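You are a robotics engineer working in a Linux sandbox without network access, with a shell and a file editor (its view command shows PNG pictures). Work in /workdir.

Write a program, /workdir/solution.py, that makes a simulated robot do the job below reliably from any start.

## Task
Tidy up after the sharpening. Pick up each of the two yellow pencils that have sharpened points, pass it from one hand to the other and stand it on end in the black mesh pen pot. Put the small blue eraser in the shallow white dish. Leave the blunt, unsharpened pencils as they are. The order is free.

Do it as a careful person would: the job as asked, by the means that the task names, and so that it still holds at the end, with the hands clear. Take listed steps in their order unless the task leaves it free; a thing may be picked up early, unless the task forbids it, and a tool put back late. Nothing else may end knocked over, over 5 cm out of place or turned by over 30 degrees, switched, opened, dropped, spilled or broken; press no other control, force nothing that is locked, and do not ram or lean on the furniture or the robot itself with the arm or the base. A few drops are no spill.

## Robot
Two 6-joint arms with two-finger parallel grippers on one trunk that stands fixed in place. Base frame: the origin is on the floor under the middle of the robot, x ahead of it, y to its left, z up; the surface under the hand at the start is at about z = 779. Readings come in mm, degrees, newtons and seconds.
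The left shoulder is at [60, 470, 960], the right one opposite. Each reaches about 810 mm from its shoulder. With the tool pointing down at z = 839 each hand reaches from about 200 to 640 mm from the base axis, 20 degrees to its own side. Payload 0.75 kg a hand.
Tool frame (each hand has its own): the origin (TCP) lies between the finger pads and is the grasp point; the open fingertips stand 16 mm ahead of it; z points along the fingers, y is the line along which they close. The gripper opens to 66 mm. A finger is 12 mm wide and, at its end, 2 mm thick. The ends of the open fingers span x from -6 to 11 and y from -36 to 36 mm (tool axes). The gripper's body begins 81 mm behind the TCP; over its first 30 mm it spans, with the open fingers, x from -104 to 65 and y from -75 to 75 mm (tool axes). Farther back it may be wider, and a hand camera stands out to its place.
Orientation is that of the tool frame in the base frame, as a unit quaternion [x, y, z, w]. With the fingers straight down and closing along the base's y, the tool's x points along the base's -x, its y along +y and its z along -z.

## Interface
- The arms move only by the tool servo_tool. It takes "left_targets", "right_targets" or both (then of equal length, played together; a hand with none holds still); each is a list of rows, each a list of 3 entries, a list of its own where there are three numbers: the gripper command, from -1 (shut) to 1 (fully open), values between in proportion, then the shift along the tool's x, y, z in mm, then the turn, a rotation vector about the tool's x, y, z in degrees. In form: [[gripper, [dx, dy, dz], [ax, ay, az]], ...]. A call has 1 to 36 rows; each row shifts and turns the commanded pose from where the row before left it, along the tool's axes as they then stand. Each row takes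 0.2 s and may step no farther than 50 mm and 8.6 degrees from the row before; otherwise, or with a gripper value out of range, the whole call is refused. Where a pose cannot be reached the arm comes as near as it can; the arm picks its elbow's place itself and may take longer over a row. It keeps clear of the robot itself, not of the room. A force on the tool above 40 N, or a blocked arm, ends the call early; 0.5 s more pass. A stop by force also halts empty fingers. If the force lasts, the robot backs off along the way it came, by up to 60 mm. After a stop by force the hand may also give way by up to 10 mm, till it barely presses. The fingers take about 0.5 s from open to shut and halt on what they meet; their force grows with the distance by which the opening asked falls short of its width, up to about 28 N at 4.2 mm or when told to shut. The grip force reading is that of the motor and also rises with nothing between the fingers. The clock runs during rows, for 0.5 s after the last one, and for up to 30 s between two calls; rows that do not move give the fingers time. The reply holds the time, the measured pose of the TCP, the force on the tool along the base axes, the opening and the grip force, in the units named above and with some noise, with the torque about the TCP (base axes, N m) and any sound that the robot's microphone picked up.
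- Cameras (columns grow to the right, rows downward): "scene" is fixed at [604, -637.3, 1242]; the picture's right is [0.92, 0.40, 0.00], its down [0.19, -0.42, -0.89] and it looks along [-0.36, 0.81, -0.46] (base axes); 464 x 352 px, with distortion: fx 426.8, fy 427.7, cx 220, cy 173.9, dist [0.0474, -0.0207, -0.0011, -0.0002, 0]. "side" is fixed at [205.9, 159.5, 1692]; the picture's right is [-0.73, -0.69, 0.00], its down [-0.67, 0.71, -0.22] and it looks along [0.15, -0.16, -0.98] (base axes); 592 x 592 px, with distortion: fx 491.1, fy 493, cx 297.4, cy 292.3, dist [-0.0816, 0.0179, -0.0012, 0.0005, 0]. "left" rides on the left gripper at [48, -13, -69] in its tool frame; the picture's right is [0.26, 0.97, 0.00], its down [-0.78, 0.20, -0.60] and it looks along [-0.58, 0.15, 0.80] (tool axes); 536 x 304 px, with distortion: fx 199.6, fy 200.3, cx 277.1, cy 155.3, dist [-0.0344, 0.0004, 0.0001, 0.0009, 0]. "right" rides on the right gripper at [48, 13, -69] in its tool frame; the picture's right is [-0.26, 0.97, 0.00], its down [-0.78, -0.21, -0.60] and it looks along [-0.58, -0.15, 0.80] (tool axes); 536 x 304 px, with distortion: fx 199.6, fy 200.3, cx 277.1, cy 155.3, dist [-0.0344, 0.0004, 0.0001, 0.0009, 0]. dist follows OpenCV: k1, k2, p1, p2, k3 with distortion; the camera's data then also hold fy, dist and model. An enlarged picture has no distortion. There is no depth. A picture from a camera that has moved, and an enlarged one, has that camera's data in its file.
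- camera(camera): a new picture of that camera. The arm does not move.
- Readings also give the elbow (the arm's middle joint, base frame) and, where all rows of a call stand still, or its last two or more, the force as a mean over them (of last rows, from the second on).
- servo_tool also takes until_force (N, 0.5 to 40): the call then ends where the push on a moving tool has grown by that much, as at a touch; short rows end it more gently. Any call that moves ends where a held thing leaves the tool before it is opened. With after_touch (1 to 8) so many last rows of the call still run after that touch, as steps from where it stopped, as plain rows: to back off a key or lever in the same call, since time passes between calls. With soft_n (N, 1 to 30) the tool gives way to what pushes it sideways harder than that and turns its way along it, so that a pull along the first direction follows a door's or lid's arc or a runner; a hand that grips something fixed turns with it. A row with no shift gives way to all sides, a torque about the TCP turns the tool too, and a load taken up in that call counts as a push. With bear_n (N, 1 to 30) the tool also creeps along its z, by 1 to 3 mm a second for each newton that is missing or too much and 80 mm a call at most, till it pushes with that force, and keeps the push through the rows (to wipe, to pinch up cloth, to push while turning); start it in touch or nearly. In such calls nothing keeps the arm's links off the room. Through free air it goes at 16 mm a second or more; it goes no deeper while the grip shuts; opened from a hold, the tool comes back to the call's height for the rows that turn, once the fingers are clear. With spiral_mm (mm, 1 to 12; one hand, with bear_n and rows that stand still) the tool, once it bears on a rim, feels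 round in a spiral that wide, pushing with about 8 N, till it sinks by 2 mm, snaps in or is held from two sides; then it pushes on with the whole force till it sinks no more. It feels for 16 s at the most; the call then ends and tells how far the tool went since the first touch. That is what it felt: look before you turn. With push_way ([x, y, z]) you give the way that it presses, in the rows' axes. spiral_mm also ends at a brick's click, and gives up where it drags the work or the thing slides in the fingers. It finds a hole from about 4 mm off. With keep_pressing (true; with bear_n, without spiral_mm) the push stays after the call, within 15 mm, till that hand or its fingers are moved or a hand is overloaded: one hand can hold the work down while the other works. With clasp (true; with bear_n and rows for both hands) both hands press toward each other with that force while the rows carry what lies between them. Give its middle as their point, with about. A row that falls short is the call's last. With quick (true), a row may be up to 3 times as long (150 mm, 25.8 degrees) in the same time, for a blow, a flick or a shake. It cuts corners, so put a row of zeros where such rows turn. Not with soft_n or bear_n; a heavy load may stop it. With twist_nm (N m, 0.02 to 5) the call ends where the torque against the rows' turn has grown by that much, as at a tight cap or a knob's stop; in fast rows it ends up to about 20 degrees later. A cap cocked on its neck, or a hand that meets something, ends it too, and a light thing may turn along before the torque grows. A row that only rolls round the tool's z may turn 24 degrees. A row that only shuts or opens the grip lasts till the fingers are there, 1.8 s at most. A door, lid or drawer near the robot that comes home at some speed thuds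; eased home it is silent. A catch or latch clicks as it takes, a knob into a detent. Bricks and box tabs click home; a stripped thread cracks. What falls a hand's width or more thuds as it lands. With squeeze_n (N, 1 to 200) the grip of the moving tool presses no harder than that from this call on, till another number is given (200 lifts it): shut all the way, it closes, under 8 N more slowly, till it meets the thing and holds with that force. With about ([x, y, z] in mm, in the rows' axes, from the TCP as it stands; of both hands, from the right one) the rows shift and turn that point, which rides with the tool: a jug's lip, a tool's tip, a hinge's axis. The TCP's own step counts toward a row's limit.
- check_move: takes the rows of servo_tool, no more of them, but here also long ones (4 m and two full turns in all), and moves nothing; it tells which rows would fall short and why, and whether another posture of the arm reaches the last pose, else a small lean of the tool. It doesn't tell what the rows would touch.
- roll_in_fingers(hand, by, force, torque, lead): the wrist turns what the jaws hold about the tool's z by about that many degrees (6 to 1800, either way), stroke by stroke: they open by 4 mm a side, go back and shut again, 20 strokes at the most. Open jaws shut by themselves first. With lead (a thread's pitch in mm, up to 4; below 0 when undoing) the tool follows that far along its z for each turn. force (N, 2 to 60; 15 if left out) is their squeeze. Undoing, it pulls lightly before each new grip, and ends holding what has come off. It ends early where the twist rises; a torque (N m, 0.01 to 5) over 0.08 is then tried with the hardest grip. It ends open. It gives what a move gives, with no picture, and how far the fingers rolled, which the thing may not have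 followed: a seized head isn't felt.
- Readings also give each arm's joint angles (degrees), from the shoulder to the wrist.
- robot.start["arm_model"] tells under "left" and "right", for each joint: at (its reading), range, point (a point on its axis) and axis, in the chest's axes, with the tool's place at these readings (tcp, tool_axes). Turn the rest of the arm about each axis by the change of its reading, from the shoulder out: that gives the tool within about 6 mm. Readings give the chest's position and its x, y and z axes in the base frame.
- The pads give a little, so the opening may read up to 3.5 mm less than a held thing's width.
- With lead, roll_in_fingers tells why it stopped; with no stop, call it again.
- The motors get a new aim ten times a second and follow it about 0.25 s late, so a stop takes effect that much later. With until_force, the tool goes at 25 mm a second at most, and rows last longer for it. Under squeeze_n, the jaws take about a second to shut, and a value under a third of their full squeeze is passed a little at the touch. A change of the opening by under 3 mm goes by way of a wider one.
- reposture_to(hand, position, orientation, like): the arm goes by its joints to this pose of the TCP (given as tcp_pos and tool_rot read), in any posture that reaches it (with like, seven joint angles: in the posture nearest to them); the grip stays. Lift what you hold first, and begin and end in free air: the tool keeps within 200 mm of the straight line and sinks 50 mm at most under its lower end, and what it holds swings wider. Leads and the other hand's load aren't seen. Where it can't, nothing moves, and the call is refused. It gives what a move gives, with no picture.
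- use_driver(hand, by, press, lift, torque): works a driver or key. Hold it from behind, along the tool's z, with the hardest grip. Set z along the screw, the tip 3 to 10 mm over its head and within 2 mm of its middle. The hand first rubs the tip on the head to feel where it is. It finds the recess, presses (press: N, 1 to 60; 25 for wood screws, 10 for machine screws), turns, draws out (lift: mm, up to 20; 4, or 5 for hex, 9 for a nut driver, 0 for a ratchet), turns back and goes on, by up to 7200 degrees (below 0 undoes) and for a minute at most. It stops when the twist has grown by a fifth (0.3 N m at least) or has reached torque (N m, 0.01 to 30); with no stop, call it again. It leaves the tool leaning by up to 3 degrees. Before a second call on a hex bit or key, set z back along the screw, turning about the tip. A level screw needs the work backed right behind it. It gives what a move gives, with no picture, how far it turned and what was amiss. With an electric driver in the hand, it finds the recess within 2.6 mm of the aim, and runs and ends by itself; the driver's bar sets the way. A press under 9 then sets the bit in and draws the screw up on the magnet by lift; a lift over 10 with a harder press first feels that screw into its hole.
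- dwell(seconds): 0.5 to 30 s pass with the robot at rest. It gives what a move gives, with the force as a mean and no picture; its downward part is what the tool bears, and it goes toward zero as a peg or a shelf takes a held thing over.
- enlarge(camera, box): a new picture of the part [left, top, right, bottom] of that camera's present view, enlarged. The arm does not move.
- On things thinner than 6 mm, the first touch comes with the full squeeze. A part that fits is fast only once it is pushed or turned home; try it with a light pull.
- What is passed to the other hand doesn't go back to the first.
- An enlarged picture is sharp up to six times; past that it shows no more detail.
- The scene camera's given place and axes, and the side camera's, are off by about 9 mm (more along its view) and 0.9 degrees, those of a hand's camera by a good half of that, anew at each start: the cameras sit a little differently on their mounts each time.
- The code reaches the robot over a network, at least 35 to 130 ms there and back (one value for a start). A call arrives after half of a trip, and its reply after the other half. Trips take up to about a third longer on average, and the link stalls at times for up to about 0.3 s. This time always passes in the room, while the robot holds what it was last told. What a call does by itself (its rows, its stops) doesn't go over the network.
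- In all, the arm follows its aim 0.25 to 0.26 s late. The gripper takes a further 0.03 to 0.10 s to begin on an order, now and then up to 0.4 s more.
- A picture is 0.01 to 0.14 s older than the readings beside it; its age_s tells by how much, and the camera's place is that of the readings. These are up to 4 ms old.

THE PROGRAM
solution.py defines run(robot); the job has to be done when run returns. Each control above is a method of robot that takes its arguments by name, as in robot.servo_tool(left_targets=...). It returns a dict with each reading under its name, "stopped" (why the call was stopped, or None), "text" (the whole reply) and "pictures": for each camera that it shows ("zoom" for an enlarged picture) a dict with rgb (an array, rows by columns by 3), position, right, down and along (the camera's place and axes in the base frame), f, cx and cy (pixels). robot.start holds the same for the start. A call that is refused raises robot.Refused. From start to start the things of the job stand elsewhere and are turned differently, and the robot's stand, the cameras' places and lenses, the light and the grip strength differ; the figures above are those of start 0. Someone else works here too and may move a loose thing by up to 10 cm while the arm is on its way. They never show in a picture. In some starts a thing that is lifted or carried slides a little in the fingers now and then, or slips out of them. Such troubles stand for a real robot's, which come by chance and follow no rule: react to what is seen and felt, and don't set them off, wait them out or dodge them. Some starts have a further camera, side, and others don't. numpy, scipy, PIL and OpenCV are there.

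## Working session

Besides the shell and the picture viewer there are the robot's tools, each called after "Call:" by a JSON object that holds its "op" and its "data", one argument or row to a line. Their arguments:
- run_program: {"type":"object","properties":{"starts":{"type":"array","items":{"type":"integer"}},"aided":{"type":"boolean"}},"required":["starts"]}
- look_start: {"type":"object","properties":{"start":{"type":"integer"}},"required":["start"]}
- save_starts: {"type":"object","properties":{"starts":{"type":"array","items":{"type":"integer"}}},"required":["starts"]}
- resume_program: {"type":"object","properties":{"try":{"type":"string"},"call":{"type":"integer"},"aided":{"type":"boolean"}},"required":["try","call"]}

Start 0 reads:
time: 0.0
left_tcp_pos: [327.5, 135.2, 995.3]
left_tool_rot: [0.0, 1.0, 0.004, -0.003]
left_wrist_force: [0.9, -1.0, -0.9]
left_ft_torque: [-0.03, 0.03, 0.04]
left_finger_gap: 66.1
left_finger_force: 0.0
left_joint angles: [51.4, 14.6, 0.0, 83.1, -0.1, 82.9, 51.3]
left_elbow: [143.6, 363.9, 1236.7]
right_tcp_pos: [271.5, -102.4, 1075.7]
right_tool_rot: [0.001, 1.0, -0.005, -0.003]
right_wrist_force: [-0.3, -0.2, -0.6]
right_ft_torque: [-0.03, 0.0, 0.01]
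right_finger_gap: 65.9
right_finger_force: 0.0
right_joint angles: [60.1, 13.7, 0.0, 69.0, 0.0, 97.9, 60.1]
right_elbow: [121.0, -359.2, 1236.1]
chest position: [0.1, -0.1, 960.1]
chest axes: [[1.0, -0.0002, 0.0], [0.0002, 1.0, 0.0], [0.0, 0.0, 1.0]]
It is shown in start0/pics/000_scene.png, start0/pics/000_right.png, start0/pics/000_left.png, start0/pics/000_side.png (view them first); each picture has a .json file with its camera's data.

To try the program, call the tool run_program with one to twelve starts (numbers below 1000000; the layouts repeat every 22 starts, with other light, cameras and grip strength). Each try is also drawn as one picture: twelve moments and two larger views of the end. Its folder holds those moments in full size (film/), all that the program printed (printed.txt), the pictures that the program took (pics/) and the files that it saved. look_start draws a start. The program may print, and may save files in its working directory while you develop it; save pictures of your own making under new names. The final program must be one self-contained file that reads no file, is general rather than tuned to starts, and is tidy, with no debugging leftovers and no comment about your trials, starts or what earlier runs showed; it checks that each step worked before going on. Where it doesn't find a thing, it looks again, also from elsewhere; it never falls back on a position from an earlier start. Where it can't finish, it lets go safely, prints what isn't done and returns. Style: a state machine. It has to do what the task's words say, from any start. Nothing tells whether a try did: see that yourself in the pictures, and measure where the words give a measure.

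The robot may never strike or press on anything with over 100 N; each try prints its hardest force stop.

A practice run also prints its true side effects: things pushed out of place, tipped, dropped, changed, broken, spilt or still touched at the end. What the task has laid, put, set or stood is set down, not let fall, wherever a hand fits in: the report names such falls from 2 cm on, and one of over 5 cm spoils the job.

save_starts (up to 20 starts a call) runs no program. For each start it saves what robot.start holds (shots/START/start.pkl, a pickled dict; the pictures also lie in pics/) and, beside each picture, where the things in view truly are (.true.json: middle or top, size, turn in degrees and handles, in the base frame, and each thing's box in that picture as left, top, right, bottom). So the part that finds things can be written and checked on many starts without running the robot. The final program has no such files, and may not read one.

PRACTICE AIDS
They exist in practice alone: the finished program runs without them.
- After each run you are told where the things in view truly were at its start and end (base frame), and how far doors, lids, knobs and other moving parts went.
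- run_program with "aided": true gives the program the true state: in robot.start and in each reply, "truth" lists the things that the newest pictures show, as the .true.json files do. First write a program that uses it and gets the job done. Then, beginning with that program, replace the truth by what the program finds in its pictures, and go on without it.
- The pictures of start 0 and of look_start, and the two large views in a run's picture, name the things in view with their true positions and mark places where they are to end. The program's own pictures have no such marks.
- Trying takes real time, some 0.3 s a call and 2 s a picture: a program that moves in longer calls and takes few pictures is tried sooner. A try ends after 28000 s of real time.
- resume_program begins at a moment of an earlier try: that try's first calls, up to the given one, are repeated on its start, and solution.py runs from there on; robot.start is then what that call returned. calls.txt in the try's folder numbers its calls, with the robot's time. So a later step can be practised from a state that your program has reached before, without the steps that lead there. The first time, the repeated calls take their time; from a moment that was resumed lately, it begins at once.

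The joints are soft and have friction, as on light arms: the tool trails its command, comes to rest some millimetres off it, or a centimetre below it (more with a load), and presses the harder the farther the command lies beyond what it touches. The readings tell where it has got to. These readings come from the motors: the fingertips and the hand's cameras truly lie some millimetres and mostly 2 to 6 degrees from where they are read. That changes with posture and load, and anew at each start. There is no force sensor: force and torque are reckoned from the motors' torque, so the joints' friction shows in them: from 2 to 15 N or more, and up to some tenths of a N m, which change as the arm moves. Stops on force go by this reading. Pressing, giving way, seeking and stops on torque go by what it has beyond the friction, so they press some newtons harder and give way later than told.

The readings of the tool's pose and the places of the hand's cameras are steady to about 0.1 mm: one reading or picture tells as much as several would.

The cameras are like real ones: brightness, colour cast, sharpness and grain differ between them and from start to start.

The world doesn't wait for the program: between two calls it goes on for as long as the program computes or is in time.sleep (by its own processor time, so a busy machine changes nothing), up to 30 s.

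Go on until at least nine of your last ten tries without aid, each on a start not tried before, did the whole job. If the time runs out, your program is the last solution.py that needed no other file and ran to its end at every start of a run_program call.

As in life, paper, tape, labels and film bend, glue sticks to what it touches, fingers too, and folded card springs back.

```bash
cd /workdir; ls -laR . | head -50; cat start0/pics/*.json; nproc; free -g; python3 -c "import cv2, scipy, numpy, sys; print(cv2.__version__, scipy.__version__, numpy.__version__, sys.version)"
```

```text
.:
total 16
drwxr-xr-x  4 agent agent 4096 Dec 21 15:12 .
drwxr-xr-x 22 root  root  4096 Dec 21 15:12 ..
drwxr-xr-x  2 agent agent 4096 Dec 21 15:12 pics
drwxr-xr-x  3 agent agent 4096 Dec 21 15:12 start0

./pics:
total 8
drwxr-xr-x 2 agent agent 4096 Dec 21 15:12 .
drwxr-xr-x 4 agent agent 4096 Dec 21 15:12 ..

./start0:
total 12
drwxr-xr-x 3 agent agent 4096 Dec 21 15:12 .
drwxr-xr-x 4 agent agent 4096 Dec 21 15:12 ..
drwxr-xr-x 2 agent agent 4096 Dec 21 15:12 pics

./start0/pics:
total 1200
drwxr-xr-x 2 agent agent   4096 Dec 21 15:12 .
drwxr-xr-x 3 agent agent   4096 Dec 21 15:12 ..
-rw-r--r-- 1 agent agent    271 Jan  1  1970 000_left.json
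-rw-r--r-- 1 agent agent 245214 Jan  1  1970 000_left.png
-rw-r--r-- 1 agent agent    275 Jan  1  1970 000_right.json
-rw-r--r-- 1 agent agent 226075 Jan  1  1970 000_right.png
-rw-r--r-- 1 agent agent    275 Jan  1  1970 000_scene.json
-rw-r--r-- 1 agent agent 257591 Jan  1  1970 000_scene.png
-rw-r--r-- 1 agent agent    276 Jan  1  1970 000_side.json
-rw-r--r-- 1 agent agent 469241 Jan  1  1970 000_side.png
{"position": [279.3, 122.1, 1064.3], "right": [-0.2548, 0.967, 0.0098], "down": [0.7782, 0.199, 0.5957], "along": [0.574, 0.1594, -0.8032], "f": 199.6, "cx": 277.1, "cy": 155.3, "fy": 200.3, "dist": [-0.0344, 0.0004, 0.0001, 0.0009, 0], "model": "radial", "age_s": 0.024}{"position": [223.3, -89.0, 1144.9], "right": [0.2576, 0.9662, -0.0104], "down": [0.7776, -0.2008, 0.5959], "along": [0.5736, -0.1615, -0.803], "f": 199.6, "cx": 277.1, "cy": 155.3, "fy": 200.3, "dist": [-0.0344, 0.0004, 0.0001, 0.0009, 0], "model": "radial", "age_s": 0.055}{"position": [604.0, -637.3, 1242.0], "right": [0.9163, 0.4005, 0.0], "down": [0.1851, -0.4235, -0.8868], "along": [-0.3552, 0.8125, -0.4622], "f": 426.8, "cx": 220.0, "cy": 173.9, "fy": 427.7, "dist": [0.0474, -0.0207, -0.0011, -0.0002, 0], "model": "radial", "age_s": 0.04}{"position": [205.9, 159.5, 1692.0], "right": [-0.7283, -0.6853, 0.0], "down": [-0.6683, 0.7102, -0.2213], "along": [0.1516, -0.1612, -0.9752], "f": 491.1, "cx": 297.4, "cy": 292.3, "fy": 493.0, "dist": [-0.0816, 0.0179, -0.0012, 0.0005, 0], "model": "radial", "age_s": 0.042}2
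               total        used        free      shared  buff/cache   available
Mem:               3           0           3           0           0           3
Swap:              0           0           0
4.12.0 1.16.1 2.3.5 3.13.15 (main, Aug  5 2026, 12:25:43) [GCC 15.3.0]
```

View /workdir/start0/pics/000_scene.png

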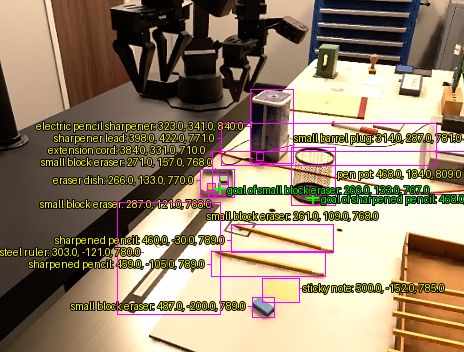

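View /workdir/start0/pics/000_side.png

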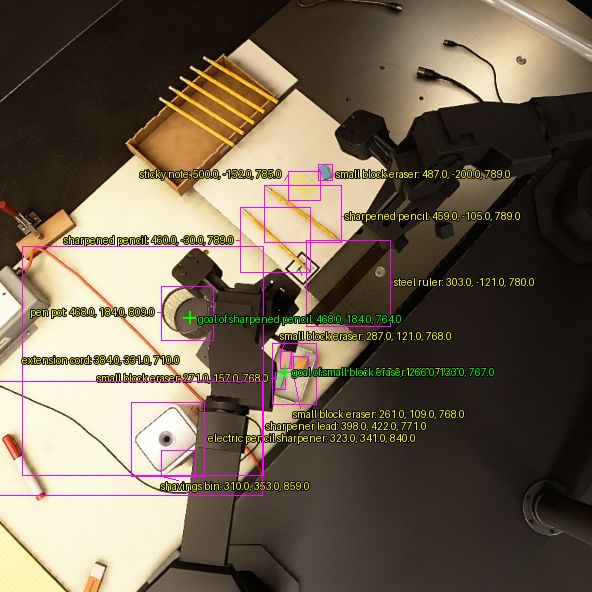

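View /workdir/start0/pics/000_left.png

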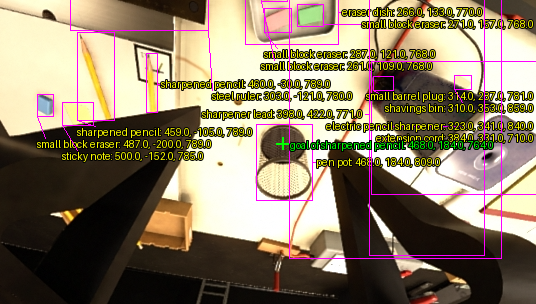

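View /workdir/start0/pics/000_right.png

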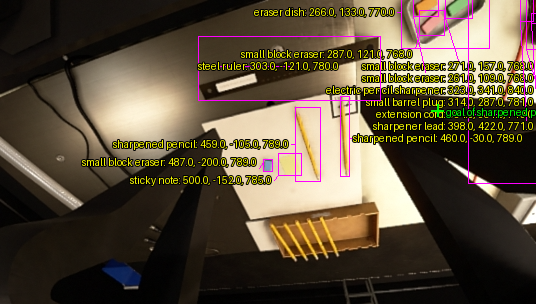

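Call:
{"op": "save_starts", "data": {
  "starts": [0,1,2,3,4,5,6,7,8,9,10,11,12,13,14,15,16,17,18,19]
}}

```text
shots/0: start.pkl, pics/000_scene.true.json, pics/000_right.true.json, pics/000_left.true.json, pics/000_side.true.json
shots/1: start.pkl, pics/000_scene.true.json, pics/000_right.true.json, pics/000_left.true.json, pics/000_side.true.json
shots/2: start.pkl, pics/000_scene.true.json, pics/000_right.true.json, pics/000_left.true.json, pics/000_side.true.json
shots/3: start.pkl, pics/000_scene.true.json, pics/000_right.true.json, pics/000_left.true.json, pics/000_side.true.json
shots/4: start.pkl, pics/000_scene.true.json, pics/000_right.true.json, pics/000_left.true.json, pics/000_side.true.json
shots/5: start.pkl, pics/000_scene.true.json, pics/000_right.true.json, pics/000_left.true.json, pics/000_side.true.json
shots/6: start.pkl, pics/000_scene.true.json, pics/000_right.true.json, pics/000_left.true.json, pics/000_side.true.json
shots/7: start.pkl, pics/000_scene.true.json, pics/000_right.true.json, pics/000_left.true.json, pics/000_side.true.json
shots/8: start.pkl, pics/000_scene.true.json, pics/000_right.true.json, pics/000_left.true.json, pics/000_side.true.json
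shots/9: start.pkl, pics/000_scene.true.json, pics/000_right.true.json, pics/000_left.true.json, pics/000_side.true.json
shots/10: start.pkl, pics/000_scene.true.json, pics/000_right.true.json, pics/000_left.true.json, pics/000_side.true.json
shots/11: start.pkl, pics/000_scene.true.json, pics/000_right.true.json, pics/000_left.true.json, pics/000_side.true.json
shots/12: start.pkl, pics/000_scene.true.json, pics/000_right.true.json, pics/000_left.true.json, pics/000_side.true.json
shots/13: start.pkl, pics/000_scene.true.json, pics/000_right.true.json, pics/000_left.true.json, pics/000_side.true.json
shots/14: start.pkl, pics/000_scene.true.json, pics/000_right.true.json, pics/000_left.true.json, pics/000_side.true.json
shots/15: start.pkl, pics/000_scene.true.json, pics/000_right.true.json, pics/000_left.true.json, pics/000_side.true.json
shots/16: start.pkl, pics/000_scene.true.json, pics/000_right.true.json, pics/000_left.true.json, pics/000_side.true.json
shots/17: start.pkl, pics/000_scene.true.json, pics/000_right.true.json, pics/000_left.true.json, pics/000_side.true.json
shots/18: start.pkl, pics/000_scene.true.json, pics/000_right.true.json, pics/000_left.true.json, pics/000_side.true.json
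shots/19: start.pkl, pics/000_scene.true.json, pics/000_right.true.json, pics/000_left.true.json, pics/000_side.true.json
```

Call:
{"op": "save_starts", "data": {
  "starts": [20,21,22,23,24,25,26,27,28,29,30,31,32,33,34,35,36,37,38,39]
}}

```text
shots/20: start.pkl, pics/000_scene.true.json, pics/000_right.true.json, pics/000_left.true.json, pics/000_side.true.json
shots/21: start.pkl, pics/000_scene.true.json, pics/000_right.true.json, pics/000_left.true.json, pics/000_side.true.json
shots/22: start.pkl, pics/000_scene.true.json, pics/000_right.true.json, pics/000_left.true.json, pics/000_side.true.json
shots/23: start.pkl, pics/000_scene.true.json, pics/000_right.true.json, pics/000_left.true.json, pics/000_side.true.json
shots/24: start.pkl, pics/000_scene.true.json, pics/000_right.true.json, pics/000_left.true.json, pics/000_side.true.json
shots/25: start.pkl, pics/000_scene.true.json, pics/000_right.true.json, pics/000_left.true.json, pics/000_side.true.json
shots/26: start.pkl, pics/000_scene.true.json, pics/000_right.true.json, pics/000_left.true.json, pics/000_side.true.json
shots/27: start.pkl, pics/000_scene.true.json, pics/000_right.true.json, pics/000_left.true.json, pics/000_side.true.json
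shots/28: start.pkl, pics/000_scene.true.json, pics/000_right.true.json, pics/000_left.true.json, pics/000_side.true.json
shots/29: start.pkl, pics/000_scene.true.json, pics/000_right.true.json, pics/000_left.true.json, pics/000_side.true.json
shots/30: start.pkl, pics/000_scene.true.json, pics/000_right.true.json, pics/000_left.true.json, pics/000_side.true.json
shots/31: start.pkl, pics/000_scene.true.json, pics/000_right.true.json, pics/000_left.true.json, pics/000_side.true.json
shots/32: start.pkl, pics/000_scene.true.json, pics/000_right.true.json, pics/000_left.true.json, pics/000_side.true.json
shots/33: start.pkl, pics/000_scene.true.json, pics/000_right.true.json, pics/000_left.true.json, pics/000_side.true.json
shots/34: start.pkl, pics/000_scene.true.json, pics/000_right.true.json, pics/000_left.true.json, pics/000_side.true.json
shots/35: start.pkl, pics/000_scene.true.json, pics/000_right.true.json, pics/000_left.true.json, pics/000_side.true.json
shots/36: start.pkl, pics/000_scene.true.json, pics/000_right.true.json, pics/000_left.true.json, pics/000_side.true.json
shots/37: start.pkl, pics/000_scene.true.json, pics/000_right.true.json, pics/000_left.true.json, pics/000_side.true.json
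shots/38: start.pkl, pics/000_scene.true.json, pics/000_right.true.json, pics/000_left.true.json, pics/000_side.true.json
shots/39: start.pkl, pics/000_scene.true.json, pics/000_right.true.json, pics/000_left.true.json, pics/000_side.true.json
```

```bash
cd /workdir; ls shots/0 shots/0/pics; cat shots/0/pics/000_side.true.json; python3 -c "
import pickle, numpy as np
d=pickle.load(open('shots/0/start.pkl','rb'))
for k,v in d.items():
    if k=='pictures':
        for c,p in v.items():
            print(c,{a:(b.shape if hasattr(b,'shape') and b.ndim>1 else b) for a,b in p.items()})
    else: print(k,':',v)
"
```

```text
shots/0:
pics
start.pkl

shots/0/pics:
000_left.json
000_left.png
000_left.true.json
000_right.json
000_right.png
000_right.true.json
000_scene.json
000_scene.png
000_scene.true.json
000_side.json
000_side.png
000_side.true.json
{"time_s": 0.0, "things": [{"name": "sharpened pencil", "centre": [460.0, -30.0, 789.0], "size": [190.0, 8.0, 7.0], "yaw": 180.0, "tilt": 0, "foot_top_z": [785.0, 792.0], "box": [240, 207, 310, 272]}, {"name": "pen pot", "top": [468.0, 184.0, 764.0], "size": [55.0, 55.0], "yaw": 6.0}, {"name": "sharpened pencil", "centre": [459.0, -105.0, 789.0], "size": [190.0, 8.0, 7.0], "yaw": -174.0, "tilt": 180, "foot_top_z": [785.0, 792.0], "box": [264, 185, 341, 242]}, {"name": "small block eraser", "centre": [487.0, -200.0, 789.0], "size": [30.0, 17.0, 9.0], "yaw": -22.0, "tilt": 0, "foot_top_z": [785.0, 794.0], "box": [318, 164, 332, 180]}, {"name": "eraser dish", "centre": [266.0, 133.0, 770.0], "size": [100.0, 75.0, 20.0], "yaw": 114.0, "tilt": 0, "foot_top_z": [760.0, 780.0], "box": [272, 343, 316, 404]}, {"name": "small block eraser", "centre": [287.0, 121.0, 768.0], "size": [30.0, 17.0, 9.0], "yaw": 126.0, "tilt": 0, "foot_top_z":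 [764.0, 773.0], "box": [280, 351, 291, 368]}, {"name": "small block eraser", "centre": [271.0, 157.0, 768.0], "size": [30.0, 17.0, 9.0], "yaw": 117.0, "tilt": 0, "foot_top_z": [764.0, 773.0], "box": [275, 372, 285, 389]}, {"name": "small block eraser", "centre": [261.0, 109.0, 768.0], "size": [30.0, 17.0, 9.0], "yaw": 108.0, "tilt": 0, "foot_top_z": [764.0, 773.0], "box": [293, 356, 308, 374]}, {"name": "pen pot", "centre": [468.0, 184.0, 809.0], "size": [80.0, 80.0, 98.0], "yaw": 6.0, "tilt": 0, "foot_top_z": [760.0, 858.0], "box": [161, 286, 213, 340]}, {"name": "electric pencil sharpener", "centre": [323.0, 341.0, 840.0], "size": [90.0, 78.0, 160.0], "yaw": -96.0, "tilt": 0, "foot_top_z": [760.0, 920.0], "box": [131, 402, 204, 476]}, {"name": "small barrel plug", "centre": [314.0, 287.0, 781.0], "size": [10.0, 9.0, 37.0], "yaw": -6.0, "tilt": 90, "foot_top_z": [776.0, 786.0]}, {"name": "shavings bin", "centre": [310.0, 353.0, 859.0], "size": [62.0, 72.0, 95.0], "yaw": -96.0, "tilt": 0, "foot_top_z": [812.0, 907.0], "handles": [[279.0, 357.0, 816.0]], "box": [161, 450, 195, 476]}, {"name": "steel ruler", "centre": [303.0, -121.0, 780.0], "size": [314.0, 29.0, 1.0], "yaw": -90.0, "tilt": 0, "foot_top_z": [779.0, 780.0], "box": [306, 240, 390, 326]}, {"name": "extension cord", "centre": [384.0, 331.0, 710.0], "corners": [[772.0, 352.0, 803.0], [149.0, 566.0, 560.0], [173.0, 308.0, 714.0], [786.0, 303.0, 791.0]], "top_z": 803.0, "box": [22, 246, 263, 475]}, {"name": "sticky note", "centre": [500.0, -152.0, 785.0], "size": [38.0, 51.0, 0.0], "yaw": -84.0, "tilt": 0, "foot_top_z": [785.0, 785.0], "box": [288, 171, 320, 200]}, {"name": "sharpener lead", "centre": [398.0, 422.0, 771.0], "corners": [[701.0, 535.0, 839.0], [701.0, 535.0, 839.0], [223.0, 343.0, 762.0], [238.0,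 242.0, 762.0]], "top_z": 840.0, "box": [-9, 381, 262, 495]}]}stopped : None
text : time: 0.0
left_tcp_pos: [327.5, 135.2, 995.3]
left_tool_rot: [0.0, 1.0, 0.004, -0.003]
left_wrist_force: [0.9, -1.0, -0.9]
left_ft_torque: [-0.03, 0.03, 0.04]
left_finger_gap: 66.1
left_finger_force: 0.0
left_joint angles: [51.4, 14.6, 0.0, 83.1, -0.1, 82.9, 51.3]
left_elbow: [143.6, 363.9, 1236.7]
right_tcp_pos: [271.5, -102.4, 1075.7]
right_tool_rot: [0.001, 1.0, -0.005, -0.003]
right_wrist_force: [-0.3, -0.2, -0.6]
right_ft_torque: [-0.03, 0.0, 0.01]
right_finger_gap: 65.9
right_finger_force: 0.0
right_joint angles: [60.1, 13.7, 0.0, 69.0, 0.0, 97.9, 60.1]
right_elbow: [121.0, -359.2, 1236.1]
chest position: [0.1, -0.1, 960.1]
chest axes: [[1.0, -0.0002, 0.0], [0.0002, 1.0, 0.0], [0.0, 0.0, 1.0]]
time : 0.0
left_tcp_pos : [327.5, 135.2, 995.3]
left_tool_rot : [0.0, 1.0, 0.004, -0.003]
left_wrist_force : [0.9, -1.0, -0.9]
left_ft_torque : [-0.03, 0.03, 0.04]
left_finger_gap : 66.1
left_finger_force : 0.0
left_joint angles : [51.4, 14.6, 0.0, 83.1, -0.1, 82.9, 51.3]
left_elbow : [143.6, 363.9, 1236.7]
right_tcp_pos : [271.5, -102.4, 1075.7]
right_tool_rot : [0.001, 1.0, -0.005, -0.003]
right_wrist_force : [-0.3, -0.2, -0.6]
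right_ft_torque : [-0.03, 0.0, 0.01]
right_finger_gap : 65.9
right_finger_force : 0.0
right_joint angles : [60.1, 13.7, 0.0, 69.0, 0.0, 97.9, 60.1]
right_elbow : [121.0, -359.2, 1236.1]
chest position : [0.1, -0.1, 960.1]
chest axes : [[1.0, -0.0002, 0.0], [0.0002, 1.0, 0.0], [0.0, 0.0, 1.0]]
scene {'position': array([ 604. , -637.3, 1242. ]), 'right': array([0.9163, 0.4005, 0.    ]), 'down': array([ 0.1851, -0.4235, -0.8868]), 'along': array([-0.3552,  0.8125, -0.4622]), 'f': 426.8, 'cx': 220.0, 'cy': 173.9, 'fy': 427.7, 'dist': array([ 0.0474, -0.0207, -0.0011, -0.0002,  0.    ]), 'model': 'radial', 'age_s': 0.04, 'rgb': (352, 464, 3)}
right {'position': array([ 223.3,  -89. , 1144.9]), 'right': array([ 0.2576,  0.9662, -0.0104]), 'down': array([ 0.7776, -0.2008,  0.5959]), 'along': array([ 0.5736, -0.1615, -0.803 ]), 'f': 199.6, 'cx': 277.1, 'cy': 155.3, 'fy': 200.3, 'dist': array([-0.0344,  0.0004,  0.0001,  0.0009,  0.    ]), 'model': 'radial', 'age_s': 0.055, 'rgb': (304, 536, 3)}
left {'position': array([ 279.3,  122.1, 1064.3]), 'right': array([-0.2548,  0.967 ,  0.0098]), 'down': array([0.7782, 0.199 , 0.5957]), 'along': array([ 0.574 ,  0.1594, -0.8032]), 'f': 199.6, 'cx': 277.1, 'cy': 155.3, 'fy': 200.3, 'dist': array([-0.0344,  0.0004,  0.0001,  0.0009,  0.    ]), 'model': 'radial', 'age_s': 0.024, 'rgb': (304, 536, 3)}
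side {'position': array([ 205.9,  159.5, 1692. ]), 'right': array([-0.7283, -0.6853,  0.    ]), 'down': array([-0.6683,  0.7102, -0.2213]), 'along': array([ 0.1516, -0.1612, -0.9752]), 'f': 491.1, 'cx': 297.4, 'cy': 292.3, 'fy': 493.0, 'dist': array([-0.0816,  0.0179, -0.0012,  0.0005,  0.    ]), 'model': 'radial', 'age_s': 0.042, 'rgb': (592, 592, 3)}
arm_model : {'left': {'at': [51.42, 14.6, 0.0, 83.11, -0.09, 82.89, 51.35], 'range': [[-175.0, 175.0], [-104.0, 70.0], [0.0, 0.0], [2.0, 178.0], [-175.0, 175.0], [-105.0, 126.0], [-175.0, 175.0]], 'point': [[60.0, 470.0, -48.0], [60.0, 470.0, 0.0], [60.0, 470.0, 0.0], [143.1, 365.8, 275.3], [266.7, 210.9, 248.5], [328.5, 133.4, 235.0], [327.9, 134.4, 130.3]], 'axis': [[0.0, 0.0, -1.0], [0.7817, 0.6236, 0.0], [0.0, 0.0, 0.0], [0.7817, 0.6236, 0.0], [-0.618, 0.7747, 0.1342], [0.7819, 0.6235, 0.0016], [0.0053, -0.0092, 0.9999]], 'slides': [False, False, False, False, False, False, False], 'tcp': [327.5, 135.3, 35.3], 'tool_axes': [[-1.0, 0.0006, 0.0045], [0.0007, 1.0, 0.0092], [-0.0045, 0.0092, -0.9999]]}, 'right': {'at': [60.09, 13.68, 0.0, 69.01, -0.02, 97.94, 60.11], 'range': [[-175.0, 175.0], [-104.0, 70.0], [0.0, 0.0], [2.0, 178.0], [-175.0, 175.0], [-105.0, 126.0], [-175.0, 175.0]], 'point': [[60.0, -470.0, -48.1], [60.0, -470.0, 0.0], [60.0, -470.0, 0.0], [124.2, -358.3, 277.4], [223.1, -186.4, 302.8], [272.6, -100.4, 315.6], [272.0, -101.4, 210.8]], 'axis': [[0.0, 0.0, 1.0], [-0.8668, 0.4986, 0.0], [0.0, 0.0, 0.0], [-0.8668, 0.4986, 0.0], [0.4945, 0.8598, 0.1272], [-0.8668, 0.4986, -0.0004], [-0.0052, -0.0098, -0.9999]], 'slides': [False, False, False, False, False, False, False], 'tcp': [271.6, -102.4, 115.8], 'tool_axes': [[-1.0, 0.0012, 0.0044], [0.0011, 1.0, -0.0098], [-0.0044, -0.0098, -0.9999]]}}
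```

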